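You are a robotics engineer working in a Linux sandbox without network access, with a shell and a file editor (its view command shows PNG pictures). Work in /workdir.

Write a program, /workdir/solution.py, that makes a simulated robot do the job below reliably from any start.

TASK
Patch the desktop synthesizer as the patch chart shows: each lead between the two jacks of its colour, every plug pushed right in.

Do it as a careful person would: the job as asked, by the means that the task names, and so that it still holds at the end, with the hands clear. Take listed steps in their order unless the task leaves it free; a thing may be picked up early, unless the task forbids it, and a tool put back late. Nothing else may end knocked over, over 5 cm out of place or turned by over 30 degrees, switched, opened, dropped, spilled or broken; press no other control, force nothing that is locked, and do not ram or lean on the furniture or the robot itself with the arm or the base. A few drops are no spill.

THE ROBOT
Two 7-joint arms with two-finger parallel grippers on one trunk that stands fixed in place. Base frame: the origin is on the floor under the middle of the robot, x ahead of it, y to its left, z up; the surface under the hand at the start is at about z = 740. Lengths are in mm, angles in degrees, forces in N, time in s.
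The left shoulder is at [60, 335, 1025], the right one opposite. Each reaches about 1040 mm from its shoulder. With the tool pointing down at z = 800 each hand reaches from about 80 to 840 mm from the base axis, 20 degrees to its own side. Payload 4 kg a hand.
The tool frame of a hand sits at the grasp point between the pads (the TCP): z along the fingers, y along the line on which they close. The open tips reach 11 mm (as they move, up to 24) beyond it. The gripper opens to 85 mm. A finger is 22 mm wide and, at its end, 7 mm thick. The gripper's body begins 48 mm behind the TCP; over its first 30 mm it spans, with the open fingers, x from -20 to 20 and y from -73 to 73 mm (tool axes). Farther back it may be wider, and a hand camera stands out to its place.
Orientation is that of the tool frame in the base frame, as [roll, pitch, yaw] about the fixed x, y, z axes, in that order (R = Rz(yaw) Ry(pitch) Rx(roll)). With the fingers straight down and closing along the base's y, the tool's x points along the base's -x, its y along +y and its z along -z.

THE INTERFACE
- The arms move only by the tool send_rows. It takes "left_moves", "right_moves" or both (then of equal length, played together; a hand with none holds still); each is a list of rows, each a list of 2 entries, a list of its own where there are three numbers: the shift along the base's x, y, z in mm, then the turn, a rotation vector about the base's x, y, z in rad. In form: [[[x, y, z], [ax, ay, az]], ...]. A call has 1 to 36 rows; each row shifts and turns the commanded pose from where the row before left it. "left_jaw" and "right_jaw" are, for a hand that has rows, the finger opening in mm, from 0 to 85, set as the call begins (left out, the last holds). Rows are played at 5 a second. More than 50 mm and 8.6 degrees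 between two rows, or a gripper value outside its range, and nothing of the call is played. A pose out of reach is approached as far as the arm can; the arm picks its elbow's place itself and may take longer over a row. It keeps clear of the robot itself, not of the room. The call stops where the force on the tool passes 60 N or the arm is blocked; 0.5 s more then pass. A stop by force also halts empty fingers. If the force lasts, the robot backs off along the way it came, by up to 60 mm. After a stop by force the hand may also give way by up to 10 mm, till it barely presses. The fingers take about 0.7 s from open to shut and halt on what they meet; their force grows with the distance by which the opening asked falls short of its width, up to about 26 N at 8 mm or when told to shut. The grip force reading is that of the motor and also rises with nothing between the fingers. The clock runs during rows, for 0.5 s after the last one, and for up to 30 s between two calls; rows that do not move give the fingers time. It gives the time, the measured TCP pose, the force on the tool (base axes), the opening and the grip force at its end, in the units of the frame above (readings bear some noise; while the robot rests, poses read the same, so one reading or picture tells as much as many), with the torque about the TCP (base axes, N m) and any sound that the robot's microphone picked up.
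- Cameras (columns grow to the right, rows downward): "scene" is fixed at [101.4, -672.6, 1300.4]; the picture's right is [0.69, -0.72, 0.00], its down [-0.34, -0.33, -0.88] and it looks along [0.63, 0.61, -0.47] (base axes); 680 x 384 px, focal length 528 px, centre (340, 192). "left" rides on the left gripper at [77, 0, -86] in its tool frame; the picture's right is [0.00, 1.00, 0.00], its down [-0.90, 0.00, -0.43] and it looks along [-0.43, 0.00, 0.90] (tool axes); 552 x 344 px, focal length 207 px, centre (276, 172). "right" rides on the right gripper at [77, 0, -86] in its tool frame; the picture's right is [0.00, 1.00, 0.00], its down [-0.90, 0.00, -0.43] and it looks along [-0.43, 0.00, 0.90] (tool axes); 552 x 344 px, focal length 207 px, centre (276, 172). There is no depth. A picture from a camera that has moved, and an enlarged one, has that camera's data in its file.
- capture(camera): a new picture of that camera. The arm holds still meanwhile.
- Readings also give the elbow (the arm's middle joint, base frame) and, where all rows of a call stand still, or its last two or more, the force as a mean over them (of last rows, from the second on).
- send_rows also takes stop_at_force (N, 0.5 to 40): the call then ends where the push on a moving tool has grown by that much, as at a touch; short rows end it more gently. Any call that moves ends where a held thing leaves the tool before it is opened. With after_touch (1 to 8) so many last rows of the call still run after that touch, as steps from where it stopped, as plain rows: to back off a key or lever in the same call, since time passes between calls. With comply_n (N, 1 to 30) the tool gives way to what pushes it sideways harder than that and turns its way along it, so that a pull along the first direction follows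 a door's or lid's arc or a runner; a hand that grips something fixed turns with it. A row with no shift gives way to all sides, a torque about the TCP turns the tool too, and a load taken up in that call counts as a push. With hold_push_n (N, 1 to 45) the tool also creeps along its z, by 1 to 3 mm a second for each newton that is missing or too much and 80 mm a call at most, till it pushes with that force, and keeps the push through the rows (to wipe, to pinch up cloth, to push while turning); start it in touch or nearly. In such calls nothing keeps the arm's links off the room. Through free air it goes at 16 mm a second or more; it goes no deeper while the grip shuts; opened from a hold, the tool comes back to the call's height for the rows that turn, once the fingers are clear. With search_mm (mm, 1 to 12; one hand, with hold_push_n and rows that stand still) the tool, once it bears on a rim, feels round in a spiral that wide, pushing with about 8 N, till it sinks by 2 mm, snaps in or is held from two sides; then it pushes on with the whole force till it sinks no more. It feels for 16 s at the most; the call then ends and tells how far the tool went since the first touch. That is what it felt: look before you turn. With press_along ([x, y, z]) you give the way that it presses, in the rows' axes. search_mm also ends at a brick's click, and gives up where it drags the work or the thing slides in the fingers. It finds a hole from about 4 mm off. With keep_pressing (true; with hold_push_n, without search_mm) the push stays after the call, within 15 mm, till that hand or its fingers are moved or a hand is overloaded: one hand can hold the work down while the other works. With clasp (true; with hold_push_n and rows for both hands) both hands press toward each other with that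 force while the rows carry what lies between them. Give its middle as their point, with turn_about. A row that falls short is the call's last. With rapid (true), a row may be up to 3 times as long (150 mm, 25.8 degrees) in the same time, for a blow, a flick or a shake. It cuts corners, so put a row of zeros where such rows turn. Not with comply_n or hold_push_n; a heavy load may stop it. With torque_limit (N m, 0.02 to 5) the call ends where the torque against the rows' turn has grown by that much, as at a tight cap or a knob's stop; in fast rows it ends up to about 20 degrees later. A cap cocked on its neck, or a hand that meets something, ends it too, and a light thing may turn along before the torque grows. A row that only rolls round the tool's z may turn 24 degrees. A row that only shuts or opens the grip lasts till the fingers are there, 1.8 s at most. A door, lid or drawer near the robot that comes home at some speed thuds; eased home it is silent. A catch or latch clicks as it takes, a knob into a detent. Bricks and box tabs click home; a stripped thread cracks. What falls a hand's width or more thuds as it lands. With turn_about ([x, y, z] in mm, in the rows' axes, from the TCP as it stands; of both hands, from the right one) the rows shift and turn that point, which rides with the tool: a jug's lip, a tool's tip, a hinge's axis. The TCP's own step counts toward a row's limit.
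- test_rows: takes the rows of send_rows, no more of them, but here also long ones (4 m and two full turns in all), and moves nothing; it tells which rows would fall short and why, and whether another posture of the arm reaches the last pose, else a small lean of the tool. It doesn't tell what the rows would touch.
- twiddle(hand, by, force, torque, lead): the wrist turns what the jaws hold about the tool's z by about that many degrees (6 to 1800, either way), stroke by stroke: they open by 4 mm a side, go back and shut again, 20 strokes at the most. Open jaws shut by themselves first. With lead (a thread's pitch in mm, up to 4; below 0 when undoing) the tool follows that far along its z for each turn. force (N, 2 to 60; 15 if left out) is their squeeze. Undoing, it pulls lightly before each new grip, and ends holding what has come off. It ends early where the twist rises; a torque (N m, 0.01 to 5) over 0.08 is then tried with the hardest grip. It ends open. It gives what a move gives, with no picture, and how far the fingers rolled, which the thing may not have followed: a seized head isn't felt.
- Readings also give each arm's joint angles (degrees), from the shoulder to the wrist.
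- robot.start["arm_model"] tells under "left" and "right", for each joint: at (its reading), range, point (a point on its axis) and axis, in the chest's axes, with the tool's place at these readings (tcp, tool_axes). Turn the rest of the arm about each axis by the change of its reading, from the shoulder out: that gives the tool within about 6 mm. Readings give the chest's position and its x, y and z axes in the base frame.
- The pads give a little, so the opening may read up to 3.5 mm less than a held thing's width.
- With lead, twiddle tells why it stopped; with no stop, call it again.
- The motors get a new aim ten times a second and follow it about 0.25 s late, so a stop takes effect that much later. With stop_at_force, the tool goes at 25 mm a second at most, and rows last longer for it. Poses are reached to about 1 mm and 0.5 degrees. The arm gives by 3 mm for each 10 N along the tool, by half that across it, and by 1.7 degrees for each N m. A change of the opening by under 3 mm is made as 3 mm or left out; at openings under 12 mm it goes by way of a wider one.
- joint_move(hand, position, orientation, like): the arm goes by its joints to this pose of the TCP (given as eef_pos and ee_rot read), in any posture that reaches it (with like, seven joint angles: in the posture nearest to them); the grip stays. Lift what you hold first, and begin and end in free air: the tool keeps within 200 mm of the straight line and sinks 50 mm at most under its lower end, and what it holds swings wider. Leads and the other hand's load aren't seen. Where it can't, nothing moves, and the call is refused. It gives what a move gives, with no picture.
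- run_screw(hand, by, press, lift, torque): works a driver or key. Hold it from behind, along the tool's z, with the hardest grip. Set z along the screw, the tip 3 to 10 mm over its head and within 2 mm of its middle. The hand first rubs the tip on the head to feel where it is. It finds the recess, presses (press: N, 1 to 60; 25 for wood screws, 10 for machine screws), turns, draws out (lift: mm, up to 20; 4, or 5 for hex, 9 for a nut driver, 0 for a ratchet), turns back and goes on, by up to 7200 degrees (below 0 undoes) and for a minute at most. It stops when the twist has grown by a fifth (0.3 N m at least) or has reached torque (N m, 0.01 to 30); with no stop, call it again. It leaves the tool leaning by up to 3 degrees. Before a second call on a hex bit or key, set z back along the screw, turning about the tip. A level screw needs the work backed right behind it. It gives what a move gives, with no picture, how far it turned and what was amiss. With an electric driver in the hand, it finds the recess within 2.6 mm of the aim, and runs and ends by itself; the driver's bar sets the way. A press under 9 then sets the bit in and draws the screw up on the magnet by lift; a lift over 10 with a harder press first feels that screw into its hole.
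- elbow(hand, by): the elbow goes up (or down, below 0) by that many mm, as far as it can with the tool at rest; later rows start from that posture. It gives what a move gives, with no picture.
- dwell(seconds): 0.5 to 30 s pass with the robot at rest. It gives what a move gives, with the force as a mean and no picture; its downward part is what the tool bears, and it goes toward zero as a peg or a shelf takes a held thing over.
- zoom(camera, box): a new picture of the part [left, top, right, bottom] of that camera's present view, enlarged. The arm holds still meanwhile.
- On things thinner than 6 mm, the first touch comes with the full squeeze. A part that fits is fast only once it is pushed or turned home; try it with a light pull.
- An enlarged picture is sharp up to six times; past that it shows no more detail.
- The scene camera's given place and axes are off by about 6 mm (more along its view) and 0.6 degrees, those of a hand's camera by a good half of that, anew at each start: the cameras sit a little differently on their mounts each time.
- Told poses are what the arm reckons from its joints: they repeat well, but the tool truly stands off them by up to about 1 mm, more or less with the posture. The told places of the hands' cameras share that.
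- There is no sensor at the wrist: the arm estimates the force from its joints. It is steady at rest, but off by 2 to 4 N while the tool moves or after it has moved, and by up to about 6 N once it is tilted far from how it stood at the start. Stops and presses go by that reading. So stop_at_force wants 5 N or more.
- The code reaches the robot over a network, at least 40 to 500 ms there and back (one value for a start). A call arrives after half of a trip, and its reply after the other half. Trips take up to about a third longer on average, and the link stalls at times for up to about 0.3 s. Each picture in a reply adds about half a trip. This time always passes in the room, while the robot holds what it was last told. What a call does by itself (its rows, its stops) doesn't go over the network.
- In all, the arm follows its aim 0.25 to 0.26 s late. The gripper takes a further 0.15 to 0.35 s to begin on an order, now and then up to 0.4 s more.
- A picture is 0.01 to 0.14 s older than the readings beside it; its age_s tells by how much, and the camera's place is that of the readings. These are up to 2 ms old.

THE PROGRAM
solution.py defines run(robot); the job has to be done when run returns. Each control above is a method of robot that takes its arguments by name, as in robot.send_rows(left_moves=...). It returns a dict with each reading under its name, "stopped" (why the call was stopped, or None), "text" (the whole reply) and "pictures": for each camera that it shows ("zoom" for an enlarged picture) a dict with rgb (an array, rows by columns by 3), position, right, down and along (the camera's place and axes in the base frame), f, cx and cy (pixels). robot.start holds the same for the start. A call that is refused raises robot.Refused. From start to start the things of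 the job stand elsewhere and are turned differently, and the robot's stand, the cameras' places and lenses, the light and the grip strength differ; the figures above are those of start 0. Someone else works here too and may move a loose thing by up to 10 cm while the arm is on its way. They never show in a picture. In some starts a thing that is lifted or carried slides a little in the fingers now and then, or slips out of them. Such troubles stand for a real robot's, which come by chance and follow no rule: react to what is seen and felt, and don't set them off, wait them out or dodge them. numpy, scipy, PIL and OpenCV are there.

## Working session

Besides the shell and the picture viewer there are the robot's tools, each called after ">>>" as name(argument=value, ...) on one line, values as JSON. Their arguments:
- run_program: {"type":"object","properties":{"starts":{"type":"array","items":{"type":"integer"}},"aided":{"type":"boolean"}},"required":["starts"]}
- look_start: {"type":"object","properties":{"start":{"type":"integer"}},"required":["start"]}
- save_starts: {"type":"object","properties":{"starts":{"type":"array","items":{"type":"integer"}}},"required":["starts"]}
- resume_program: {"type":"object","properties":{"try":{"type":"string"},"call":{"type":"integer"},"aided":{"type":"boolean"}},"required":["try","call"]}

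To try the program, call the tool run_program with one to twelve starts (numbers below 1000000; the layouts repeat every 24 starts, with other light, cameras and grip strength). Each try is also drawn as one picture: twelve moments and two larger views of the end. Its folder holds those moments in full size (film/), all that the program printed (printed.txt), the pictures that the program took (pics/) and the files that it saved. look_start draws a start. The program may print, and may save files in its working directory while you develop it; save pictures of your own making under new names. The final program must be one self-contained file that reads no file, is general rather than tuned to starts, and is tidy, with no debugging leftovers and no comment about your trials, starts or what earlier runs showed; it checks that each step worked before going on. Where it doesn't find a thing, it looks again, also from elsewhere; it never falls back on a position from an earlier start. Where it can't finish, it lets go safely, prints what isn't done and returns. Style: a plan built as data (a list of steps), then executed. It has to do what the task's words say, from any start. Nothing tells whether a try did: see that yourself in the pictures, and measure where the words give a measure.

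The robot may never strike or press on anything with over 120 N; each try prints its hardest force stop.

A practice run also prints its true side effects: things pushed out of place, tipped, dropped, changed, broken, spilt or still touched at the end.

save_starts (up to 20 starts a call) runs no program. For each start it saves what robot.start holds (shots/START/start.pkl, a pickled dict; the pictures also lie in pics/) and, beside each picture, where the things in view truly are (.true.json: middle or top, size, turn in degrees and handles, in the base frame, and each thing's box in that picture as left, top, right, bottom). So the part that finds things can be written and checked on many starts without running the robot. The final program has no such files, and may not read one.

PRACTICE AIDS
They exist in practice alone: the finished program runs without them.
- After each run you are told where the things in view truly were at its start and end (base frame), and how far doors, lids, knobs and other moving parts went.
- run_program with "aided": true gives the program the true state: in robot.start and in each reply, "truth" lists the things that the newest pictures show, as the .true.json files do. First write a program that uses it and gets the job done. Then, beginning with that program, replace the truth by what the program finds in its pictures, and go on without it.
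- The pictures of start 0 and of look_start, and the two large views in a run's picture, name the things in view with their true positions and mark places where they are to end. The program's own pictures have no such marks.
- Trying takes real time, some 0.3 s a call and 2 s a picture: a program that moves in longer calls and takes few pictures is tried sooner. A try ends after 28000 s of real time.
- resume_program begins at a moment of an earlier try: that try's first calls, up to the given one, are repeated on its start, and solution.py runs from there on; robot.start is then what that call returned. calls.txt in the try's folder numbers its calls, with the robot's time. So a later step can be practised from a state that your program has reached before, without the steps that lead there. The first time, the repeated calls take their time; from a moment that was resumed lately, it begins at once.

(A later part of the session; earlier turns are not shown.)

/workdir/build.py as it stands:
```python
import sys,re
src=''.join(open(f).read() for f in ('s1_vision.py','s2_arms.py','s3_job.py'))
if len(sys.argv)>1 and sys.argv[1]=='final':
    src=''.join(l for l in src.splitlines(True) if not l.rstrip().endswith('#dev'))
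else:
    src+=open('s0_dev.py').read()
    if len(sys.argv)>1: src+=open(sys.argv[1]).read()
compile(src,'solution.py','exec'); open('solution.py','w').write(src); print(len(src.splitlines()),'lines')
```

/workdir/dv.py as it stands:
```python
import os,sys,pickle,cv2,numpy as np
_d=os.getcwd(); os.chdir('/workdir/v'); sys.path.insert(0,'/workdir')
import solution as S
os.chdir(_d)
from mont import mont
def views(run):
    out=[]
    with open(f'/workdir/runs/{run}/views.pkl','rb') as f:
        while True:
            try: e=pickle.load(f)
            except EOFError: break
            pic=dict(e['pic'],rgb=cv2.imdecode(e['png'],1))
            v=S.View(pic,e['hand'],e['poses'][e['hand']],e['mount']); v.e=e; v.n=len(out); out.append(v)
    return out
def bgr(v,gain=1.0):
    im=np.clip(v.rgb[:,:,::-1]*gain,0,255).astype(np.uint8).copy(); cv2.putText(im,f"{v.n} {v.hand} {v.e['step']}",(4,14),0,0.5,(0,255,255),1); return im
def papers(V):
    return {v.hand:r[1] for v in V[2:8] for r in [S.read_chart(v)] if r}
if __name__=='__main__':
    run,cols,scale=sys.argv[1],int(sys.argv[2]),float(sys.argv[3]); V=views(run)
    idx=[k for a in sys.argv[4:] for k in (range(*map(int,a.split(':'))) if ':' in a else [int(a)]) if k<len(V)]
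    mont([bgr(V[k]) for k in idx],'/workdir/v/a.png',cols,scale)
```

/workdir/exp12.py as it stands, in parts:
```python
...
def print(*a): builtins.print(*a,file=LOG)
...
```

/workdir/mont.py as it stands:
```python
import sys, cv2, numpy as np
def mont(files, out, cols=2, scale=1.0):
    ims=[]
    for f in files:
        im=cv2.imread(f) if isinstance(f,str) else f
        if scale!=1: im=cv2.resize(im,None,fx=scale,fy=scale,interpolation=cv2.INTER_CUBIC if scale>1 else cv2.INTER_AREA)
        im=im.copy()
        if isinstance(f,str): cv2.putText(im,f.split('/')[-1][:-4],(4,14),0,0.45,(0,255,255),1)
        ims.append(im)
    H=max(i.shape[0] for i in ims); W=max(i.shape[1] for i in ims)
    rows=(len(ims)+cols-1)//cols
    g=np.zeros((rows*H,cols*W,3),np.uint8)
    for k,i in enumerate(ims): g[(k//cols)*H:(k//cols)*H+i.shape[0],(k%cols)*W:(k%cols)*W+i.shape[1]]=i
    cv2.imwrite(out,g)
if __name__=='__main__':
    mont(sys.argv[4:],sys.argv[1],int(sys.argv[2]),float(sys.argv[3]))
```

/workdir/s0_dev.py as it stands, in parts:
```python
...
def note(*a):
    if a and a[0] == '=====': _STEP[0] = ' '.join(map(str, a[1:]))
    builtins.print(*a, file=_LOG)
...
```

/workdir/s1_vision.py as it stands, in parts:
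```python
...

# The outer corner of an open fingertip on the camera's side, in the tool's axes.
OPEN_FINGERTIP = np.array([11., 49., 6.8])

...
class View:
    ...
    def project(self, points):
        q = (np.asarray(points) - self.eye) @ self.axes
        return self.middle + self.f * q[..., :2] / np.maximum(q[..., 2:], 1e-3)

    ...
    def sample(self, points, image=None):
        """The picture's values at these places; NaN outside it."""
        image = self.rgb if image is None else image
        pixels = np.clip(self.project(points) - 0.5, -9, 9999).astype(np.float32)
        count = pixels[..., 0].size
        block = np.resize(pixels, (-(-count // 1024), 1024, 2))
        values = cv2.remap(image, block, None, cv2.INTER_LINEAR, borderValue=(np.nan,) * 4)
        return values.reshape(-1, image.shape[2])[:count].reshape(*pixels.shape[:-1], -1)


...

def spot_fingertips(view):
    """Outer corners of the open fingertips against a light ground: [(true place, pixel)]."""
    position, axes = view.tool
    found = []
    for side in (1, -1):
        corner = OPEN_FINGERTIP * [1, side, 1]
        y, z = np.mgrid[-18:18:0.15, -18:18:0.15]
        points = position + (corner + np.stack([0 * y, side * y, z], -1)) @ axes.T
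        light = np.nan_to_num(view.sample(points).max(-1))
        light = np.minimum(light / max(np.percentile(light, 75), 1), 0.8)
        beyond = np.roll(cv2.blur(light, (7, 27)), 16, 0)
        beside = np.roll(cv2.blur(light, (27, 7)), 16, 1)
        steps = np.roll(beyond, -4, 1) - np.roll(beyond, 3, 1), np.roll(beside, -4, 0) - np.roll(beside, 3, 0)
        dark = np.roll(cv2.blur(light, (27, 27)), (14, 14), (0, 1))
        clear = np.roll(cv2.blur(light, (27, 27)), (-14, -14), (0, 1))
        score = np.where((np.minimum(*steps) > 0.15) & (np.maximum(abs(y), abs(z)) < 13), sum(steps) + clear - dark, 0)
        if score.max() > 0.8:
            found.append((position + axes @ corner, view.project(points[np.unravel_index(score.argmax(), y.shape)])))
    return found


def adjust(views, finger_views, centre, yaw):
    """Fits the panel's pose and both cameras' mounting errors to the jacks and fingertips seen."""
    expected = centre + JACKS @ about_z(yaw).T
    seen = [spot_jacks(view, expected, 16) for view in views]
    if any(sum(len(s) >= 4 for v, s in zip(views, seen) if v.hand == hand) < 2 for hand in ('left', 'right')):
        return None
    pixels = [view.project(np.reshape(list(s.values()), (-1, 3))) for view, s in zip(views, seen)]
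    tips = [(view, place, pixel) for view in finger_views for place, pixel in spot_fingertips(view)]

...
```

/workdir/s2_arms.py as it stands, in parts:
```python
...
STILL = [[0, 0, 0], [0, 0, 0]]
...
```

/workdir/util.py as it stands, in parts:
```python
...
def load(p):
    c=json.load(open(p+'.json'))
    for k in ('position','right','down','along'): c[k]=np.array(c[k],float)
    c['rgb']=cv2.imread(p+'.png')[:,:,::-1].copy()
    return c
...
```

View /workdir/v/a.png

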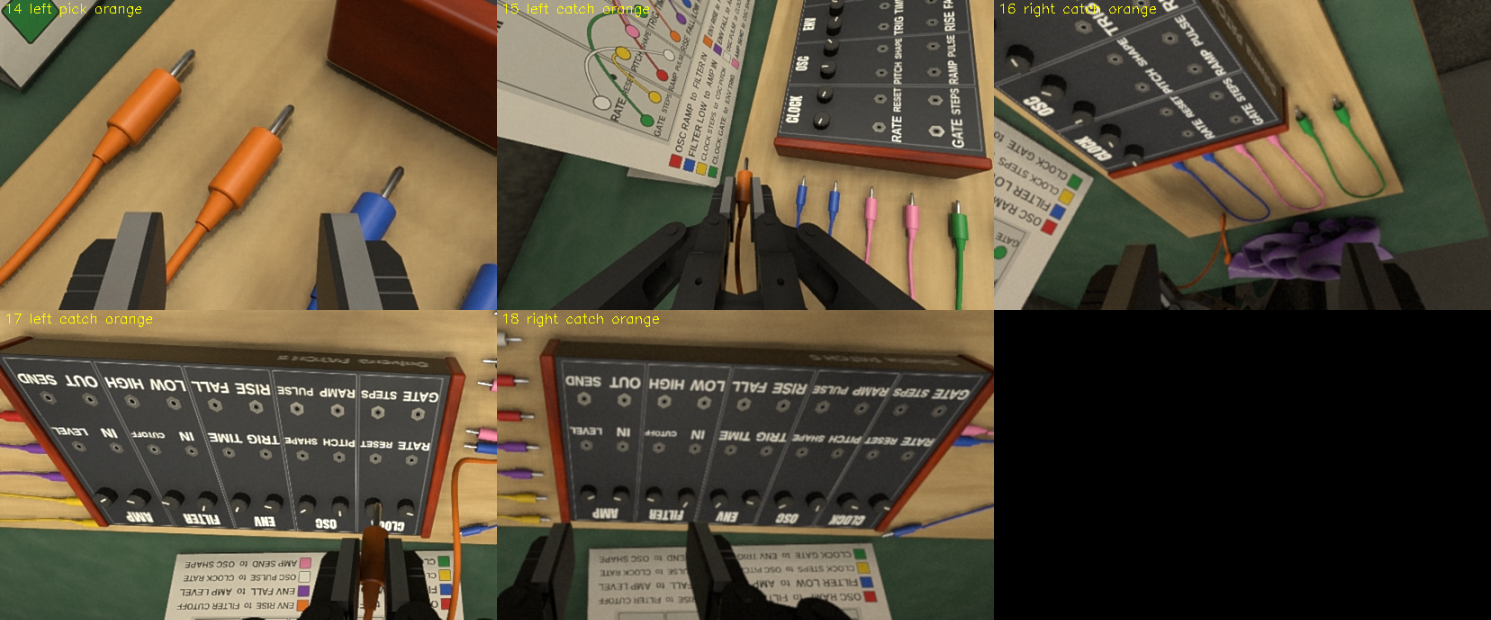

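```bash
cd /workdir && cut -c1-330 runs/014_start8/log.txt | tail -19; echo; cut -c1-260 runs/014_start10/log.txt | sed -n '/===== pick yellow/,$p'
```

```text
   t 46.2 l [540.0, 400.6, 1021.5] [179.9, 24.8, 179.9] F [-1.1, 0.6, 0.0] w 85.3 q [-66, 43, -95, 104, 60, 64, 138]
   t 46.2 r [539.8, -140.4, 1021.8] [179.9, 25.2, -180.0] F [1.9, 0.8, -1.6] w 85.3 q [0, 19, -38, 98, 34, 50, 127]
===== pick orange
   t 52.5 l [775.7, 508.2, 824.6] [179.6, -54.9, -58.8] F [0.0, 2.4, 0.5] w 30.0 q [-46, 88, -69, 30, 15, 74, 89]
  pic 14 left real 68
pick orange Plug(centre=array([808.22, 453.32, 761.87]), axis=array([-0.04, -1.  ,  0.  ]), score=0.7737905170520145) [Plug(centre=array([807.66, 454.13, 761.87]), axis=array([-0.05, -1.  ,  0.  ]), score=0.7917485241095223)]
   t 55.8 l [798.3, 469.2, 778.8] [-179.5, -55.2, -60.1] F [-1.5, 2.1, 1.3] w 30.0 q [-42, 92, -70, 29, 17, 70, 91]
   t 57.4 l [798.2, 469.7, 779.8] [-179.4, -55.2, -60.2] F [-1.3, 2.0, 2.4] w 11.1 q [-42, 92, -70, 29, 17, 70, 91]
   t 59.8 l [798.7, 485.5, 899.8] [-157.3, -42.1, -95.1] F [0.0, 1.6, -0.5] w 11.1 q [-30, 84, -68, 2, 20, 94, 110]
   !! None ['left hand out of reach, approached as far as the arm can: row 7 (row 7: joint 4 at its end (1 is at the shoulder); short by 21.0 mm and 8.0 degrees)']
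===== catch orange
   t 62.7 r [521.1, 156.5, 1050.4] [-179.9, 34.8, -117.7] F [1.6, -1.2, 0.1] w 46.4 q [9, 42, -62, 77, 42, 48, 170]
  pic 15 left real 101
  pic 16 right real 104
hanging orange Plug(centre=array([566.81, 283.62, 886.36]), axis=array([-0.06, -0.06, -1.  ]), score=0.07066224830139899) off [ -4.24  33.62 -45.51]
   t 69.6 l [616.1, 341.0, 1002.6] [-179.9, 15.1, 179.8] F [0.9, -1.8, -0.5] w 10.7 q [-38, 43, -70, 83, 48, 70, 146]
   t 69.6 r [604.7, 102.7, 1001.9] [-179.7, 15.1, 180.0] F [1.7, 0.0, -1.3] w 46.0 q [33, 53, -35, 39, 40, 85, 126]
  pic 17 left real 127
  pic 18 right real 129

===== pick yellow
   t 35.8 r [785.2, -180.6, 823.4] [179.8, -55.0, 83.1] F [0.6, 1.0, -0.6] w 29.6 q [-19, 84, -51, 34, -5, 70, 95]
  pic 14 right real 55
pick yellow Plug(centre=array([ 793.09, -118.08,  760.22]), axis=array([0.02, 1.  , 0.  ]), score=0.7232793680826821) [Plug(centre=array([ 791.84, -116.94,  760.22]), axis=array([-0.01,  1.  ,  0.  ]), score=0.7527766682704289)]
   t 39.0 r [788.7, -134.5, 776.8] [-179.9, -55.0, 81.5] F [0.1, 0.7, 0.3] w 29.6 q [-16, 87, -50, 36, -5, 62, 95]
   t 40.5 r [788.8, -134.6, 777.2] [-179.9, -55.0, 81.6] F [0.2, 0.3, 0.7] w 11.5 q [-16, 87, -50, 36, -5, 62, 95]
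   t 46.9 r [510.6, -18.7, 1214.6] [179.8, 35.2, -142.2] F [1.2, 0.5, -0.7] w 11.5 q [-11, 14, -59, 76, 17, 61, 171]
===== catch yellow
   t 49.8 l [512.0, 114.4, 1049.3] [-179.9, 35.0, 118.0] F [0.7, 3.0, 0.1] w 46.4 q [66, 45, 102, 104, -77, 97, -76]
  pic 15 right real 87
  pic 16 left real 88
hanging yellow Plug(centre=array([567.1 ,   7.44, 928.5 ]), axis=array([-0.05,  0.07, -1.  ]), score=0.8058302710453669) off [  4.98 -13.98  -1.72]
   t 55.0 l [561.3, 17.1, 945.9] [179.7, 35.3, 117.7] F [0.1, 2.9, 0.3] w 46.4 q [66, 58, 89, 102, -94, 87, -81]
   t 56.5 l [561.3, 17.3, 946.3] [179.6, 35.3, 117.7] F [0.5, 1.8, -0.1] w 11.5 q [66, 58, 89, 102, -94, 88, -81]
===== plug_in yellow
   t 59.1 l [579.4, 248.1, 1064.7] [-179.6, 34.9, 159.9] F [-1.2, 2.4, 0.2] w 11.5 q [61, 49, 111, 106, -78, 85, -105]
   t 59.1 r [621.8, 66.6, 1064.3] [-179.9, 34.9, -159.7] F [-1.1, 0.3, 0.8] w 11.5 q [20, 35, -36, 72, 45, 53, 135]
  pic 17 left real 103
  pic 18 left real 104
  pic 19 right real 105
  pic 20 right real 106
   t 62.9 l [620.0, 246.3, 849.7] [179.8, 35.1, 160.0] F [1.5, 1.8, 1.2] w 11.5 q [51, 68, 87, 118, -108, 76, -88]
   t 62.9 r [662.1, 67.2, 966.2] [179.9, 35.1, -160.2] F [0.4, 1.4, 1.5] w 11.5 q [21, 43, -31, 75, 51, 41, 129]
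  pic 21 left real 117
   t 76.6 l [615.6, 247.2, 835.6] [179.6, 37.0, 159.6] F [0.7, 0.6, 2.0] w 11.5 q [50, 68, 83, 120, -112, 75, -82]
   !! stopped in row 6 (left hand): it sank and bears again, or is held from two sides; the commanded pose is now the measured one ['the left tool went since the first touch: [-3.7, 0.3, -5.6]', 'stopped in row 6 (left hand): it sank and bears again, or is hel
searched yellow left 1 8.691810868656418
   t 79.0 l [617.6, 246.9, 831.1] [179.7, 35.9, 160.0] F [-3.2, 1.8, 14.2] w 11.2 q [50, 68, 83, 119, -111, 74, -84]
   !! None ['heard: snap']
pushed yellow left 1 13.434499087581592 True
SAY yel l 8.7 13.4 1
   t 80.9 l [617.6, 246.9, 831.1] [179.7, 36.0, 160.0] F [0.3, 1.9, 0.6] w 24.0 q [50, 68, 83, 119, -111, 74, -84]
   t 82.0 l [591.5, 254.8, 859.3] [179.9, 35.3, 160.1] F [0.7, 1.6, -1.2] w 24.0 q [52, 64, 87, 123, -106, 75, -83]
  pic 22 left real 179
standing [-0.35 -0.98 12.15] 0.8804879420995713
   t 85.0 l [540.1, 343.9, 1021.2] [-179.9, 25.0, 179.9] F [-0.8, 1.7, 1.5] w 24.0 q [55, 50, 111, 108, -68, 82, -117]
   t 88.5 r [662.4, 202.7, 849.0] [179.9, 35.1, -160.2] F [0.1, 2.1, 1.1] w 11.5 q [38, 61, -23, 57, 55, 42, 120]
  pic 23 right real 194
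   t 99.3 r [661.9, 200.5, 832.1] [178.7, 36.4, -161.5] F [1.9, 1.9, 1.8] w 11.5 q [39, 61, -20, 60, 58, 38, 115]
   !! stopped in row 6 (right hand): it sank and bears again, or is held from two sides; the commanded pose is now the measured one ['the right tool went since the first touch: [-1.3, -1.1, -5.8]', 'stopped in row 6 (right hand): it sank and bears again, or is
searched yellow right 12 11.514446802982626
   t 101.6 r [663.1, 201.8, 832.1] [179.9, 35.6, -160.5] F [-3.2, -2.5, 11.1] w 11.5 q [38, 62, -22, 58, 56, 40, 118]
pushed yellow right 12 11.782796162369117 False
SAY yel r 11.5 11.8 0
   t 103.2 r [663.3, 201.6, 832.5] [179.7, 35.6, -160.6] F [0.7, 0.3, 1.0] w 24.0 q [38, 62, -22, 58, 56, 40, 118]
   t 104.5 r [638.1, 192.1, 859.5] [179.9, 35.2, -160.5] F [0.8, 2.5, -0.5] w 24.0 q [39, 57, -22, 64, 56, 40, 116]
  pic 24 right real 243
standing [-0.34  0.97 16.69] 0.8172667827208836
   t 108.9 r [540.1, -197.0, 1019.5] [179.9, 25.0, -179.8] F [-0.2, 3.6, 0.9] w 24.0 q [-7, 15, -34, 102, 27, 44, 140]
===== pick orange
   t 112.1 l [550.3, 363.2, 1006.1] [-156.8, -10.3, -117.4] F [1.2, 1.1, -0.8] w 30.1 q [28, 62, 109, 97, -81, 117, -175]
   !! None ['left hand out of reach, approached as far as the arm can: row 11 (row 11: joint 6, 7 at its end (1 is at the shoulder); short by 2.0 mm and 7.0 degrees)']
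  pic 25 left real 250
pick orange Plug(centre=array([784.29, 363.33, 760.22]), axis=array([ 0.06, -1.  ,  0.  ]), score=0.7539413722356161) [Plug(centre=array([784.04, 362.51, 760.22]), axis=array([ 0.04, -1.  ,  0.  ]), score=0.7863225593169529)]
   t 113.9 l [550.7, 363.6, 1004.3] [-156.5, -11.0, -117.5] F [0.4, 3.1, 0.9] w 30.1 q [28, 61, 108, 97, -81, 117, -175]
   !! None ['left hand out of reach, approached as far as the arm can: row 2 (row 2: joint 6, 7 at its end (1 is at the shoulder); short by 6.0 mm and 1.0 degrees)']
   t 115.3 l [550.7, 363.6, 1004.4] [-156.5, -11.0, -117.5] F [0.2, 3.1, 0.8] w 0.0 q [28, 61, 108, 97, -81, 117, -175]
   t 118.4 l [600.5, 240.6, 999.9] [179.9, 15.3, -179.7] F [0.0, 2.7, 0.6] w 0.0 q [55, 58, 102, 88, -67, 89, -141]
   t 118.4 r [603.6, 0.7, 999.6] [-179.7, 15.2, 180.0] F [-0.7, 1.8, -0.7] w 24.0 q [21, 42, -31, 61, 32, 72, 129]
  pic 26 left real 259
  pic 27 right real 260
```

```bash
cd /workdir && head -8 runs/014_start10/log.txt | cut -c1-250; python3 dv.py 014_start10 3 0.9 17:25 27
```

```text
   t 3.6 l [560.3, 259.8, 1020.2] [179.9, 14.8, -180.0] F [-1.5, 2.0, 1.3] w 85.1 q [37, 20, 39, 92, -14, 57, -175]
   t 3.6 r [559.7, -139.8, 1020.2] [-179.8, 14.9, 179.9] F [-0.9, 1.4, -0.4] w 85.1 q [-5, 30, -48, 84, 34, 66, 132]
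  pic 0 left real 5
  pic 1 right real 6
   t 7.4 l [613.9, 252.7, 1100.3] [-180.0, 45.1, 170.0] F [-0.9, 0.7, -0.6] w 85.1 q [40, 7, 38, 107, -23, 23, -157]
   t 7.4 r [613.7, -7.9, 1100.0] [179.8, 45.1, -170.0] F [0.6, 0.3, -0.7] w 85.1 q [13, 25, -40, 88, 60, 47, 112]
  pic 2 left real 12
  pic 3 right real 13
```

View /workdir/v/a.png

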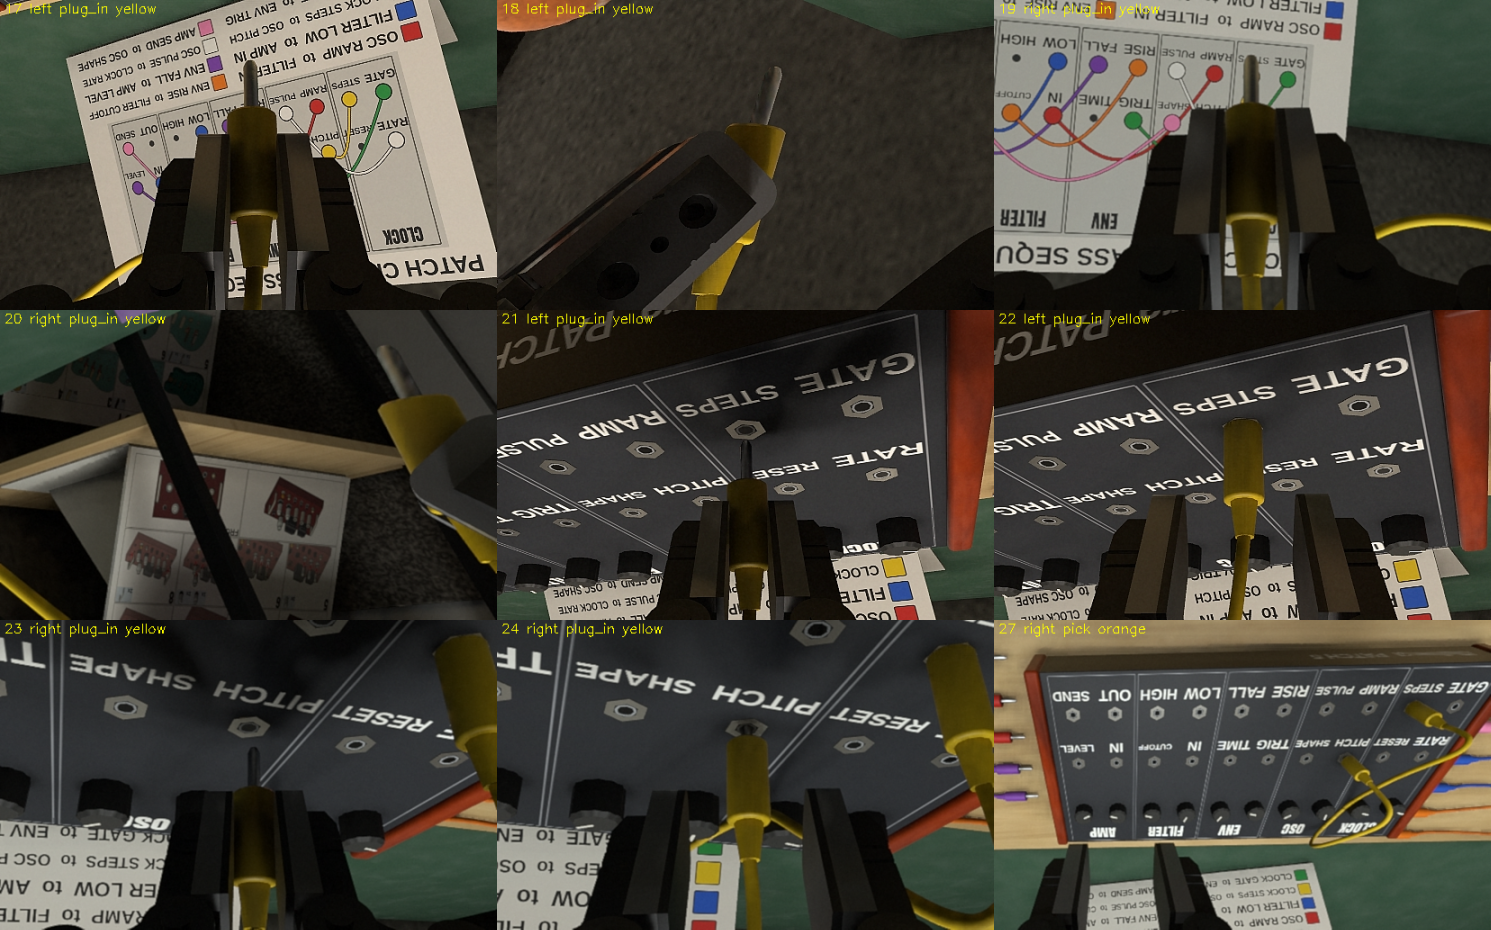

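```bash
cd /workdir && ls runs/014_start10; sed -n '36,50p' runs/014_start10/calls.txt | cut -c1-600; grep -A2 "searched\|stopped in" runs/014_start27/log.txt | cut -c1-200 | grep -v "^--" | head -60; grep standing runs/014_start27/log.txt
```

```text
calls.txt
film
film.png
log.txt
pics
printed.txt
solution.py
views.pkl
36 59.5 s zoom
37 59.7 s zoom
38 59.9 s zoom
39 62.9 s send_rows
40 63.0 s zoom
41 76.6 s send_rows
42 79.0 s send_rows
43 80.9 s send_rows
44 82.0 s send_rows
45 82.1 s zoom
46 85.0 s send_rows
47 88.5 s send_rows
48 88.6 s zoom
49 99.3 s send_rows
50 101.6 s send_rows
searched orange left 4 9.884027126594049
   t 93.2 l [608.3, 111.9, 829.3] [-179.9, 36.0, 159.9] F [-6.7, -4.3, 21.0] w 10.8 q [-12, 52, -53, 112, 111, 37, 85]
   !! None ['heard: snap']
   !! stopped in row 6 (right hand): it sank and bears again, or is held from two sides; the commanded pose is now the measured one ['the right tool went since the first touch: [-2.1, -1.3, -5.7]', 's
searched orange right 17 11.113018879330333
   t 115.5 r [661.8, -3.6, 832.9] [179.7, 35.7, -160.4] F [-4.3, -1.8, 11.0] w 11.2 q [14, 50, -30, 92, 84, 26, 99]
pushed orange right 17 11.84554216068021 False
   !! stopped in row 6 (left hand): it sank and bears again, or is held from two sides; the commanded pose is now the measured one ['the left tool went since the first touch: [-0.4, 0.7, -4.8]', 'stop
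searched yellow left 1 10.080448108574629
   t 168.9 l [614.8, 214.0, 834.2] [179.8, 35.5, 159.8] F [-7.2, 2.7, 21.0] w 10.8 q [-31, 56, -62, 116, 110, 38, 100]
pushed yellow left 1 10.587574831910025 False
   !! stopped in row 6 (right hand): it sank and bears again, or is held from two sides; the commanded pose is now the measured one ['the right tool went since the first touch: [-2.0, -1.5, -5.1]', 's
searched yellow right 12 10.85818934114458
   t 190.7 r [655.4, 168.8, 832.8] [179.9, 35.9, -160.3] F [-3.4, -1.7, 9.5] w 11.6 q [30, 61, -34, 67, 74, 42, 108]
pushed yellow right 12 11.155458355538578 False
   !! stopped in row 6 (left hand): it sank and bears again, or is held from two sides; the commanded pose is now the measured one ['the left tool went since the first touch: [-0.5, -0.2, -5.0]', 'sto
searched blue left 6 9.755468728739238
   t 241.4 l [608.5, 41.1, 829.1] [179.8, 35.7, 159.9] F [-1.8, 2.7, 12.6] w 11.6 q [-1, 54, -53, 106, 105, 42, 86]
   !! None ['heard: snap']
   !! stopped in row 6 (right hand): it sank and bears again, or is held from two sides; the commanded pose is now the measured one ['the right tool went since the first touch: [-0.5, 0.1, -4.9]', 'st
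searched blue right 18 9.460018900984203
   t 262.0 r [662.7, -37.8, 835.3] [-179.7, 35.4, -160.1] F [-6.1, -3.0, 14.1] w 11.6 q [16, 46, -19, 96, 78, 17, 102]
pushed blue right 18 9.50798799694585 False
   !! stopped in row 6 (left hand): it sank and bears again, or is held from two sides; the commanded pose is now the measured one ['the left tool went since the first touch: [-2.6, 0.7, -5.4]', 'stop
searched purple left 5 9.728248786605526
   t 317.1 l [612.7, 74.3, 830.3] [179.9, 35.6, 160.2] F [-3.1, 2.9, 14.3] w 10.8 q [-7, 54, -55, 108, 106, 42, 88]
   !! None ['heard: snap']
   !! stopped in row 6 (right hand): it sank and bears again, or is held from two sides; the commanded pose is now the measured one ['the right tool went since the first touch: [-0.6, -0.2, -5.4]', 's
searched purple right 19 11.124652268809804
   t 334.1 r [655.0, -75.9, 832.2] [-180.0, 35.7, -159.9] F [-6.4, -2.5, 10.9] w 11.6 q [6, 46, -28, 101, 94, 20, 92]
pushed purple right 19 11.819698027549109 False
standing [ 0.12  0.32 12.13] 0.8835540256897609
standing [ 0.09 -0.26 10.3 ] 0.8923883501688639
standing [-0.05 -0.15 17.06] 0.8778659749031067
standing [ 0.17 -0.46 15.99] 0.8628030467033385
standing [ 0.01  0.02 12.12] 0.858628711303075
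standing [ 0.1  -0.27 16.92] 0.8638162670532862
standing [-0.08 -0.23 11.96] 0.7791674798727035
standing [ 0.03 -0.09 15.83] 0.7886674427986144
```

```bash
cd /workdir && cat > e1.py <<'EOF'


def run(robot):
    h='right'
    def tr():
        r=robot.capture(camera=h)
        return [(t['centre'],t['tilt']) for t in r['truth'] if 'yellow' in t['name'] and 'plug' in t['name']]
    def show(tag,r):
        note(tag,r[h+'_eef_pos'],r[h+'_ee_rot'],'F',r[h+'_force'],'T',r[h+'_torque'],r[h+'_width'],r['stopped'],[l for l in r['text'].split('\n') if 'heard' in l],tr())
    show('start',robot.dwell(seconds=0.5))
    for k in range(24):
        r=robot.send_rows(right_moves=[[[0,0,-1.5 if k>1 else -3],[0,0,0]],STILL,STILL,STILL])
        show(k,r)
        if r[h+'_force'][2]>32: break
EOF
python3 build.py e1.py
```

```text
818 lines
```

>>> resume_program(try="014_start10", call=47, aided=true)

```text
start 10: the program ran to its end; ended at 130 s after 50 calls; force stops 0; side effects: patch yellow a is still touched; patch yellow lead is still touched; picture: runs/015_start10/film.png
truly, at the start (base frame, mm): red synth lead middle [658.0, -226.0, 756.0]; red patch plug middle [638.0, -118.0, 760.0], turned -178.0 degrees; red patch plug middle [676.0, -118.0, 760.0], turned 0.0 degrees; blue synth lead middle [726.0, 467.0, 756.0]; blue patch plug middle [709.0, 359.0, 760.0], turned 178.0 degrees; blue patch plug middle [747.0, 359.0, 760.0], turned 2.0 degrees; yellow synth lead middle [810.0, -224.0, 756.0]; yellow patch plug middle [790.0, -116.0, 760.0], turned -178.0 degrees; yellow patch plug middle [828.0, -116.0, 760.0], turned 0.0 degrees; green synth lead middle [574.0, 465.0, 756.0]; green patch plug middle [557.0, 357.0, 760.0], turned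 178.0 degrees; green patch plug middle [595.0, 357.0, 760.0], turned 3.0 degrees; orange synth lead middle [802.0, 468.0, 756.0]; orange patch plug middle [785.0, 360.0, 760.0], turned 179.0 degrees; orange patch plug middle [823.0, 360.0, 760.0], turned 3.0 degrees; purple synth lead middle [734.0, -225.0, 756.0]
truly, at the end (base frame, mm): blue synth lead middle [726.0, 467.0, 756.0]; blue patch plug middle [709.0, 359.0, 760.0], turned 179.0 degrees; blue patch plug middle [747.0, 359.0, 760.0], turned 1.0 degrees; yellow synth lead middle [706.0, 218.0, 832.0]; yellow patch plug middle [680.0, 208.0, 809.0], turned 20.0 degrees; yellow patch plug middle [631.0, 243.0, 809.0], turned -145.0 degrees; green synth lead middle [574.0, 465.0, 756.0]; green patch plug middle [557.0, 357.0, 760.0], turned 180.0 degrees; green patch plug middle [595.0, 357.0, 760.0], turned 2.0 degrees; orange synth lead middle [802.0, 468.0, 756.0]; orange patch plug middle [785.0, 360.0, 760.0], turned -180.0 degrees; orange patch plug middle [823.0, 360.0, 760.0], turned 1.0 degrees; purple synth lead middle [734.0, -225.0, 756.0]; white synth lead middle [582.0, -227.0, 756.0]; white patch plug middle [562.0, -119.0, 760.0], turned -177.0 degrees; pink synth lead middle [650.0, 466.0, 756.0]
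```

```bash
cd /workdir && cat runs/015*/log.txt | cut -c1-250
```

```text
start [662.2, 202.8, 848.9] [179.9, 35.1, -160.3] F [0.0, 2.4, 0.9] T [-0.36, -0.02, -0.09] 11.5 None [] [([678.0, 209.0, 830.0], 1), ([631.0, 242.0, 809.0], 1)]
0 [662.3, 202.8, 846.4] [179.9, 35.1, -160.3] F [-0.1, 1.8, 1.6] T [-0.31, 0.01, -0.16] 11.5 None [] [([678.0, 209.0, 827.0], 1), ([631.0, 242.0, 809.0], 1)]
1 [662.3, 202.7, 843.6] [179.9, 35.1, -160.3] F [0.4, 1.1, 2.3] T [-0.27, -0.01, -0.1] 11.5 None [] [([678.0, 209.0, 824.0], 1), ([631.0, 242.0, 809.0], 0)]
2 [662.1, 203.0, 842.0] [179.9, 35.1, -160.3] F [0.3, 0.7, 2.5] T [-0.19, 0.04, -0.14] 11.5 None [] [([678.0, 209.0, 823.0], 1), ([631.0, 242.0, 809.0], 0)]
3 [662.3, 203.0, 841.7] [179.9, 35.3, -160.3] F [0.5, 0.5, 3.8] T [-0.17, -0.05, -0.14] 11.5 None [] [([679.0, 209.0, 823.0], 1), ([631.0, 242.0, 809.0], 0)]
4 [663.1, 201.7, 839.5] [-179.9, 35.3, -160.3] F [0.9, -0.3, 4.4] T [-0.36, -0.11, -0.27] 11.5 None [] [([679.0, 208.0, 821.0], 1), ([631.0, 242.0, 809.0], 0)]
5 [663.1, 201.7, 839.0] [180.0, 35.3, -160.3] F [0.5, -0.2, 4.8] T [-0.36, -0.11, -0.28] 11.5 None [] [([679.0, 208.0, 820.0], 1), ([631.0, 242.0, 809.0], 0)]
6 [663.1, 201.8, 838.2] [180.0, 35.3, -160.3] F [0.2, -0.3, 5.7] T [-0.39, -0.07, -0.29] 11.5 None [] [([679.0, 208.0, 819.0], 1), ([631.0, 242.0, 809.0], 0)]
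7 [663.0, 201.8, 837.6] [180.0, 35.3, -160.3] F [-0.5, -0.7, 6.2] T [-0.36, -0.1, -0.31] 11.5 None [] [([679.0, 208.0, 819.0], 1), ([631.0, 242.0, 809.0], 0)]
8 [663.0, 202.0, 834.5] [180.0, 35.3, -160.3] F [-0.1, 0.2, 5.5] T [-0.25, -0.11, -0.33] 11.5 None [] [([679.0, 208.0, 815.0], 1), ([631.0, 243.0, 809.0], 1)]
9 [662.9, 202.0, 834.5] [180.0, 35.3, -160.3] F [-0.4, -0.2, 6.5] T [-0.26, -0.1, -0.31] 11.5 None [] [([679.0, 208.0, 815.0], 0), ([631.0, 243.0, 809.0], 1)]
10 [663.1, 202.0, 833.9] [-180.0, 35.4, -160.4] F [-1.3, -0.6, 8.0] T [-0.28, -0.11, -0.33] 11.5 None [] [([679.0, 208.0, 815.0], 0), ([631.0, 243.0, 809.0], 1)]
11 [663.1, 202.0, 833.7] [-180.0, 35.4, -160.4] F [-1.5, -0.7, 8.5] T [-0.29, -0.1, -0.34] 11.5 None [] [([679.0, 208.0, 815.0], 0), ([631.0, 243.0, 809.0], 1)]
12 [663.1, 201.8, 833.1] [-180.0, 35.5, -160.4] F [-2.5, -1.4, 10.3] T [-0.29, -0.11, -0.34] 11.5 None [] [([679.0, 208.0, 814.0], 0), ([631.0, 243.0, 809.0], 1)]
13 [663.3, 202.0, 832.8] [180.0, 35.6, -160.4] F [-2.5, -1.7, 11.2] T [-0.28, -0.1, -0.34] 11.5 None [] [([680.0, 208.0, 814.0], 1), ([631.0, 243.0, 809.0], 1)]
14 [663.3, 202.2, 832.5] [179.9, 35.7, -160.4] F [-2.0, -1.4, 11.9] T [-0.29, -0.13, -0.36] 11.5 None [] [([680.0, 208.0, 814.0], 1), ([631.0, 243.0, 809.0], 1)]
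15 [663.3, 202.2, 832.2] [179.9, 35.8, -160.4] F [-2.3, -1.8, 12.9] T [-0.28, -0.1, -0.35] 11.5 None [] [([680.0, 208.0, 813.0], 1), ([631.0, 243.0, 809.0], 1)]
16 [663.4, 202.1, 831.8] [179.9, 35.8, -160.4] F [-2.6, -2.0, 14.1] T [-0.33, -0.1, -0.37] 11.5 None [] [([680.0, 208.0, 813.0], 1), ([631.0, 243.0, 809.0], 1)]
17 [663.7, 202.2, 831.5] [179.8, 36.0, -160.5] F [-3.5, -3.1, 15.9] T [-0.27, -0.12, -0.38] 11.5 None [] [([680.0, 208.0, 813.0], 2), ([631.0, 243.0, 809.0], 1)]
18 [663.7, 202.3, 831.4] [179.8, 36.0, -160.5] F [-4.2, -3.8, 17.2] T [-0.28, -0.11, -0.39] 11.5 None [] [([680.0, 208.0, 813.0], 2), ([631.0, 243.0, 809.0], 1)]
19 [663.9, 202.4, 827.7] [179.7, 35.9, -160.6] F [-2.6, -2.2, 14.2] T [-0.12, 0.02, -0.33] 11.5 None ['heard: snap'] [([680.0, 208.0, 809.0], 2), ([631.0, 243.0, 809.0], 2)]
20 [663.9, 202.4, 827.7] [179.7, 36.0, -160.6] F [-3.6, -3.2, 16.1] T [-0.14, 0.03, -0.32] 11.5 None [] [([680.0, 208.0, 809.0], 2), ([631.0, 243.0, 809.0], 2)]
21 [663.9, 202.5, 827.7] [179.7, 36.0, -160.6] F [-4.2, -3.6, 17.2] T [-0.15, 0.02, -0.32] 11.5 None [] [([680.0, 208.0, 809.0], 2), ([631.0, 243.0, 809.0], 2)]
22 [663.8, 202.5, 827.6] [179.7, 36.1, -160.7] F [-5.1, -4.4, 19.4] T [-0.17, 0.01, -0.33] 11.5 None [] [([680.0, 208.0, 809.0], 2), ([631.0, 243.0, 809.0], 2)]
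23 [663.9, 202.5, 827.6] [179.7, 36.2, -160.7] F [-5.5, -4.5, 20.3] T [-0.19, -0.01, -0.35] 11.5 None [] [([680.0, 208.0, 809.0], 2), ([631.0, 243.0, 809.0], 2)]
```

```bash
cd /workdir && sed -n '24,36p' runs/014_start0/calls.txt; cat > e1.py <<'EOF'


def run(robot):
    h='right'
    def tr():
        r=robot.capture(camera=h)
        return [(t['centre'],t['tilt'],t['yaw']) for t in r['truth'] if 'yellow' in t['name'] and 'plug' in t['name']][1:]
    for k in range(36):
        r=robot.dwell(seconds=0.5 if k<24 else 3)
        note(r['time'],tr(),round(time.time()-_T0))
    r=robot.test_rows(right_moves=[[[500,0,0],[0,0,0]],[[0,0,10],[0,0,0]]]); note({k:v for k,v in r.items() if k!='pictures'})
    r=robot.test_rows(right_moves=[[[0,0,10],[0,0,0]]]); note({k:v for k,v in r.items() if k!='pictures'})
EOF
python3 build.py e1.py
```

```text
24 38.0 s zoom
25 40.9 s send_rows
26 42.4 s send_rows
27 49.0 s send_rows
28 51.8 s send_rows
29 53.5 s dwell
30 53.7 s zoom
31 54.2 s zoom
32 57.5 s send_rows
33 58.9 s send_rows
34 61.8 s send_rows
35 62.0 s zoom
36 62.3 s zoom
816 lines
```

>>> resume_program(try="014_start0", call=27, aided=true)

```text
start 0: the program ran to its end; ended at 131 s after 74 calls; force stops 0; side effects: patch yellow a is still touched; picture: runs/016_start0/film.png
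truly, at the start (base frame, mm): red synth lead middle [660.0, -328.0, 756.0]; red patch plug middle [640.0, -220.0, 760.0], turned -178.0 degrees; red patch plug middle [678.0, -220.0, 760.0], turned 0.0 degrees; blue synth lead middle [730.0, 365.0, 756.0]; blue patch plug middle [712.0, 256.0, 760.0], turned 178.0 degrees; blue patch plug middle [750.0, 257.0, 760.0], turned 2.0 degrees; yellow synth lead middle [812.0, -327.0, 756.0]; yellow patch plug middle [792.0, -219.0, 760.0], turned -178.0 degrees; yellow patch plug middle [830.0, -219.0, 760.0], turned 0.0 degrees; green synth lead middle [578.0, 363.0, 756.0]; green patch plug middle [560.0, 255.0, 760.0], turned 178.0 degrees; green patch plug middle [598.0, 255.0, 760.0], turned 3.0 degrees; orange synth lead middle [806.0, 365.0, 756.0]; orange patch plug middle [788.0, 257.0, 760.0], turned 179.0 degrees; orange patch plug middle [826.0, 257.0, 760.0], turned 3.0 degrees; purple synth lead middle [736.0, -328.0, 756.0]
truly, at the end (base frame, mm): red synth lead middle [660.0, -328.0, 756.0]; red patch plug middle [640.0, -220.0, 760.0], turned -178.0 degrees; red patch plug middle [678.0, -220.0, 760.0], turned 0.0 degrees; blue synth lead middle [730.0, 365.0, 756.0]; blue patch plug middle [712.0, 256.0, 760.0], turned 180.0 degrees; blue patch plug middle [750.0, 257.0, 760.0], turned 1.0 degrees; yellow synth lead middle [562.0, -116.0, 1114.0]; yellow patch plug middle [527.0, -110.0, 1196.0], turned 32.0 degrees; yellow patch plug middle [573.0, -106.0, 923.0], turned 166.0 degrees; green synth lead middle [578.0, 363.0, 756.0]; green patch plug middle [560.0, 255.0, 760.0], turned 180.0 degrees; green patch plug middle [598.0, 255.0, 760.0], turned 1.0 degrees; orange synth lead middle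 [806.0, 365.0, 756.0]; orange patch plug middle [788.0, 257.0, 760.0], turned 180.0 degrees; orange patch plug middle [826.0, 257.0, 760.0], turned 1.0 degrees; purple synth lead middle [736.0, -328.0, 756.0]
```

```bash
cd /workdir && cat runs/016*/log.txt | cut -c1-700
```

```text
50.1 [([550.0, -24.0, 937.0], 16, -177.0)] 63
51.6 [([562.0, -24.0, 937.0], 16, -178.0)] 66
53.0 [([573.0, -28.0, 936.0], 14, -180.0)] 70
54.5 [([569.0, -149.0, 925.0], 8, 158.0)] 76
55.9 [([572.0, -123.0, 923.0], 3, 163.0)] 80
57.4 [([573.0, -111.0, 923.0], 2, 165.0)] 84
58.8 [([573.0, -106.0, 923.0], 2, 166.0)] 88
60.2 [([573.0, -106.0, 923.0], 2, 166.0)] 91
61.7 [([573.0, -106.0, 923.0], 2, 166.0)] 95
63.1 [([573.0, -106.0, 923.0], 2, 166.0)] 98
64.5 [([573.0, -106.0, 923.0], 2, 166.0)] 101
66.0 [([573.0, -106.0, 923.0], 2, 166.0)] 104
67.5 [([573.0, -106.0, 923.0], 2, 166.0)] 107
68.9 [([573.0, -106.0, 923.0], 2, 166.0)] 111
70.4 [([573.0, -106.0, 923.0], 2, 166.0)] 114
71.8 [([573.0, -106.0, 923.0], 2, 166.0)] 117
73.3 [([573.0, -106.0, 923.0], 2, 166.0)] 120
74.7 [([573.0, -106.0, 923.0], 2, 166.0)] 122
76.2 [([573.0, -106.0, 923.0], 2, 166.0)] 125
77.6 [([573.0, -106.0, 923.0], 2, 166.0)] 128
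79.1 [([573.0, -106.0, 923.0], 2, 166.0)] 131
80.6 [([573.0, -106.0, 923.0], 2, 166.0)] 134
82.0 [([573.0, -106.0, 923.0], 2, 166.0)] 137
83.4 [([573.0, -106.0, 923.0], 2, 166.0)] 140
87.4 [([573.0, -106.0, 923.0], 2, 166.0)] 146
91.3 [([573.0, -106.0, 923.0], 2, 166.0)] 152
95.2 [([573.0, -106.0, 923.0], 2, 166.0)] 158
99.2 [([573.0, -106.0, 923.0], 2, 166.0)] 163
103.2 [([573.0, -106.0, 923.0], 2, 166.0)] 168
107.1 [([573.0, -106.0, 923.0], 2, 166.0)] 174
111.1 [([573.0, -106.0, 923.0], 2, 166.0)] 179
115.0 [([573.0, -106.0, 923.0], 2, 166.0)] 185
118.9 [([573.0, -106.0, 923.0], 2, 166.0)] 190
122.9 [([573.0, -106.0, 923.0], 2, 166.0)] 195
126.8 [([573.0, -106.0, 923.0], 2, 166.0)] 201
130.8 [([573.0, -106.0, 923.0], 2, 166.0)] 205
{'stopped': None, 'text': 'right hand would fall short: row 1, 2 (row 1: joint 7 at its end (1 is at the shoulder); short by 299.0 mm and 0.0 degrees; no clear posture reaches the last pose from here)', 'right hand would fall short': 'row 1, 2 (row 1: joint 7 at its end (1 is at the shoulder); short by 299.0 mm and 0.0 degrees; no clear posture reaches the last pose from here)', 'truth': [{'name': 'red synth lead', 'centre': [660.0, -328.0, 756.0], 'corners': [[646.0, -400.0, 756.0], [676.0, -400.0, 756.0], [678.0, -244.0, 759.0], [640.0, -244.0, 759.0]], 'top_z': 759.0}, {'name': 'red patch plug', 'centre': [640.0, -220.0, 760.0], 'size': [12.0, 12.0, 48.0], 'yaw': -178.0, 'tilt': 90, 'foot
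{'stopped': None, 'text': 'every row is in reach', 'every row is in reach': '', 'truth': [{'name': 'red synth lead', 'centre': [660.0, -328.0, 756.0], 'corners': [[646.0, -400.0, 756.0], [676.0, -400.0, 756.0], [678.0, -244.0, 759.0], [640.0, -244.0, 759.0]], 'top_z': 759.0}, {'name': 'red patch plug', 'centre': [640.0, -220.0, 760.0], 'size': [12.0, 12.0, 48.0], 'yaw': -178.0, 'tilt': 90, 'foot_top_z': [754.0, 766.0]}, {'name': 'red patch plug', 'centre': [678.0, -220.0, 760.0], 'size': [12.0, 12.0, 48.0], 'yaw': 0.0, 'tilt': 90, 'foot_top_z': [754.0, 766.0]}, {'name': 'blue synth lead', 'centre': [730.0, 365.0, 756.0], 'corners': [[712.0, 280.0, 759.0], [750.0, 281.0, 759.0], [744.0, 436.0
```

```bash
cd /workdir && python3 - <<'EOF'
s=open('s1_vision.py').read()
a=s.index('def spot_fingertips(view):'); b=s.index('def adjust(')
s=s[:a]+'''def spot_fingertips(view):
    """Inner corners of the open fingertips, dark against the board: [(true place, pixel)]."""
    position, axes = view.tool
    light = cv2.GaussianBlur(view.rgb.max(-1), (0, 0), 0.7)[..., None]
    y, z = np.mgrid[-12:12:0.2, -12:12:0.2]
    shifts = np.stack([0 * y, y, z], -1).reshape(-1, 1, 3)
    found = []
    for side in (1, -1):
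        corner = OPEN_FINGERTIP * [1, side, 1]
        steps = []
        for along, outward in ((np.outer([1, 1.5, 2], [0, side, 0]), [0, 0, 0.45]),
                               (np.outer([3, 6, 9, 12, 15], [-1, 0, 0]), [0, -0.45 * side, 0])):
            outer, inner = (np.nan_to_num(view.sample(position + (corner + along + shifts + way) @ axes.T, light)[..., 0])
                            for way in (np.array(outward), -np.array(outward)))
            steps.append(((outer - inner) / (outer + inner + 20)).mean(-1))
        score = sum(steps) + np.minimum(*steps)
        if score.max() > 0.8:
            found.append((position + axes @ corner, view.project(position + axes @ (corner + shifts[score.argmax(), 0]))))
    return found


'''+s[b:]
s=s.replace('''# The outer corner of an open fingertip on the camera's side, in the tool's axes.
OPEN_FINGERTIP = np.array([11., 49., 6.8])''','''# The inner corner of an open fingertip on the camera's side, in the tool's axes.
OPEN_FINGERTIP = np.array([11., 42.6, 6.8])''')
s=s.replace("return values.reshape(-1, image.shape[2])","return values.reshape(-1, image.shape[2])")
open('s1_vision.py','w').write(s)
EOF
python3 build.py; cat > t10.py <<'EOF'
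import dv,cv2,numpy as np,sys,d11,pickle
from mont import mont
S=dv.S
np.set_printoptions(precision=2,suppress=True,linewidth=200)
ims=[]
for run in ('014_start0','014_start8','014_start10','014_start27'):
    V=dv.views(run)
    for v in V[10:12]:
        a=dv.bgr(v)
        for p,px in S.spot_fingertips(v):
            cv2.circle(a,tuple(int(x) for x in px),4,(0,0,255),1); cv2.circle(a,tuple(int(x) for x in v.project(p)),4,(0,255,0),1)
        ims.append(a[90:240])
    c=np.array({'014_start0':[694,18,800],'014_start8':[701,218,800],'014_start10':[692,121,800],'014_start27':[684,88,800]}[run],float)
    yaw={'014_start0':0.3,'014_start8':-2.8,'014_start10':0.8,'014_start27':-.5}[run]
    S.adjust(V[4:10],V[10:12],c,yaw)
mont(ims,'/workdir/v/a.png',2,1)
print(open('v/log.txt').read())
D=d11.get(2)[0]; print(list(D))
import glob
for k in range(24):
    st=pickle.load(open(f'shots/{k}/start.pkl','rb')); print(k,np.round(st['left_joint angles']).astype(int),np.round(st['right_joint angles']).astype(int),end=' |' if k%2==0 else '\n')
EOF
python3 t10.py
```

```text
804 lines
adjust [13, 13, 14, 14, 11, 11] 4 [ 2.31 -0.3  -0.64  1.58  3.06 -0.88 -2.63 -0.4 ] [694.41  18.08 801.34   0.34   2.06   0.65  -0.04   0.26  -0.34   0.13  -1.67  -2.95  -3.06  -0.29  -0.04   0.08] 0.5937608231445128
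adjust [13, 13, 13, 14, 11, 12] 4 [ 4.01  0.29 -0.84  1.76  2.23 -1.7  -2.58 -0.65] [701.15 217.77 801.73  -2.81   2.72  -1.09  -2.77  -0.07  -0.17  -0.13  -0.02   1.14  -8.79  -0.24  -0.45   0.56] 0.6970230199115837
adjust [13, 13, 14, 14, 12, 11] 4 [ 2.06 -0.7  -1.98 -0.58  0.63  0.01 -3.19 -0.62] [690.13 120.45 802.02   0.83  -2.27  -2.82   1.88   0.13   0.27   0.22  -2.15  -0.58   5.73  -0.09   0.23   0.56] 0.6164964819623789
adjust [13, 13, 13, 14, 11, 11] 4 [ 5.6   0.34 -1.13  0.94  0.47 -0.58 -4.77 -0.68] [684.66  87.79 800.11  -0.43   0.94   2.57   4.78   0.04  -0.05   0.1   -0.83  -0.74  -7.23   0.17   0.1    0.05] 0.7442127182402376

[('over', 'left'), ('over', 'right'), ('chart', 'left'), ('chart', 'right'), ('p1', 'left'), ('p1', 'right'), ('p2', 'left'), ('p2', 'right'), ('f85', 'left'), ('f85', 'right'), ('f26', 'left'), ('f26', 'right'), ('p3', 'left'), ('p3', 'right'), ('leads', 'left'), ('leads', 'right')]
0 [  0  14 -30  81   7  86 149] [-15  28 -50  79  21  82 146] |1 [ -5  13 -34  88   8  81 151] [-33  33 -72  86  31  83 140]
2 [-44  27 -92  88  27  92 134] [  2  21 -36  85  12  78 141] |3 [-24  38 -70  84  36  82 133] [-15  30 -51  80  23  81 144]
4 [-38  27 -71  83  26  88 148] [ -1  33 -40  74  21  80 142] |5 [ -9  24 -33  86  13  74 154] [-16  30 -52  79  23  82 144]
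6 [ -9  33 -49  79  25  79 140] [-36  35 -80  82  34  91 138] |7 [  8  18 -28  73   9  90 144] [-20  29 -57  78  24  86 144]
8 [134 -47  81  94  46  94 127] [  5  18 -32  77   9  88 144] |9 [  4  18 -33  76  10  89 144] [-36  20 -75  89  19  86 142]
10 [ -50    6   -3   96    0   78 -133] [-12  32 -51  81  25  79 141] |11 [-11  19 -47  87  14  80 142] [-25  29 -61  82  25  83 145]
12 [ 11  20 -28  72   9  90 143] [-36  33 -72  90  32  81 141] |13 [  1  32 -38  75  19  79 143] [-35  37 -76  90  36  82 136]
14 [ -6  29 -39  81  18  76 147] [-39  32 -77  87  32  86 142] |15 [  1  14 -31  80   7  88 149] [-21  18 -59  81  16  89 142]
16 [  2  31 -34  73  17  81 145] [-38  26 -85  86  25  92 134] |17 [ -50    6   -4   96    0   78 -134] [ -8  31 -47  75  22  83 142]
18 [ -3  18 -39  81  11  85 144] [-23  33 -62  83  29  81 140] |19 [ -1  14 -31  85   7  83 150] [-41  18 -76  89  18  86 144]
20 [ -7  26 -35  81  15  78 151] [-46  21 -86  89  21  89 140] |21 [ -7  26 -36  79  15  80 150] [-13  16 -46  86  11  83 147]
22 [ -26   23   21   77   -8   81 -134] [-26  32 -63  86  28  79 142] |23 [-32  27 -67  79  25  90 148] [  6  20 -32  78  10  85 142]
```

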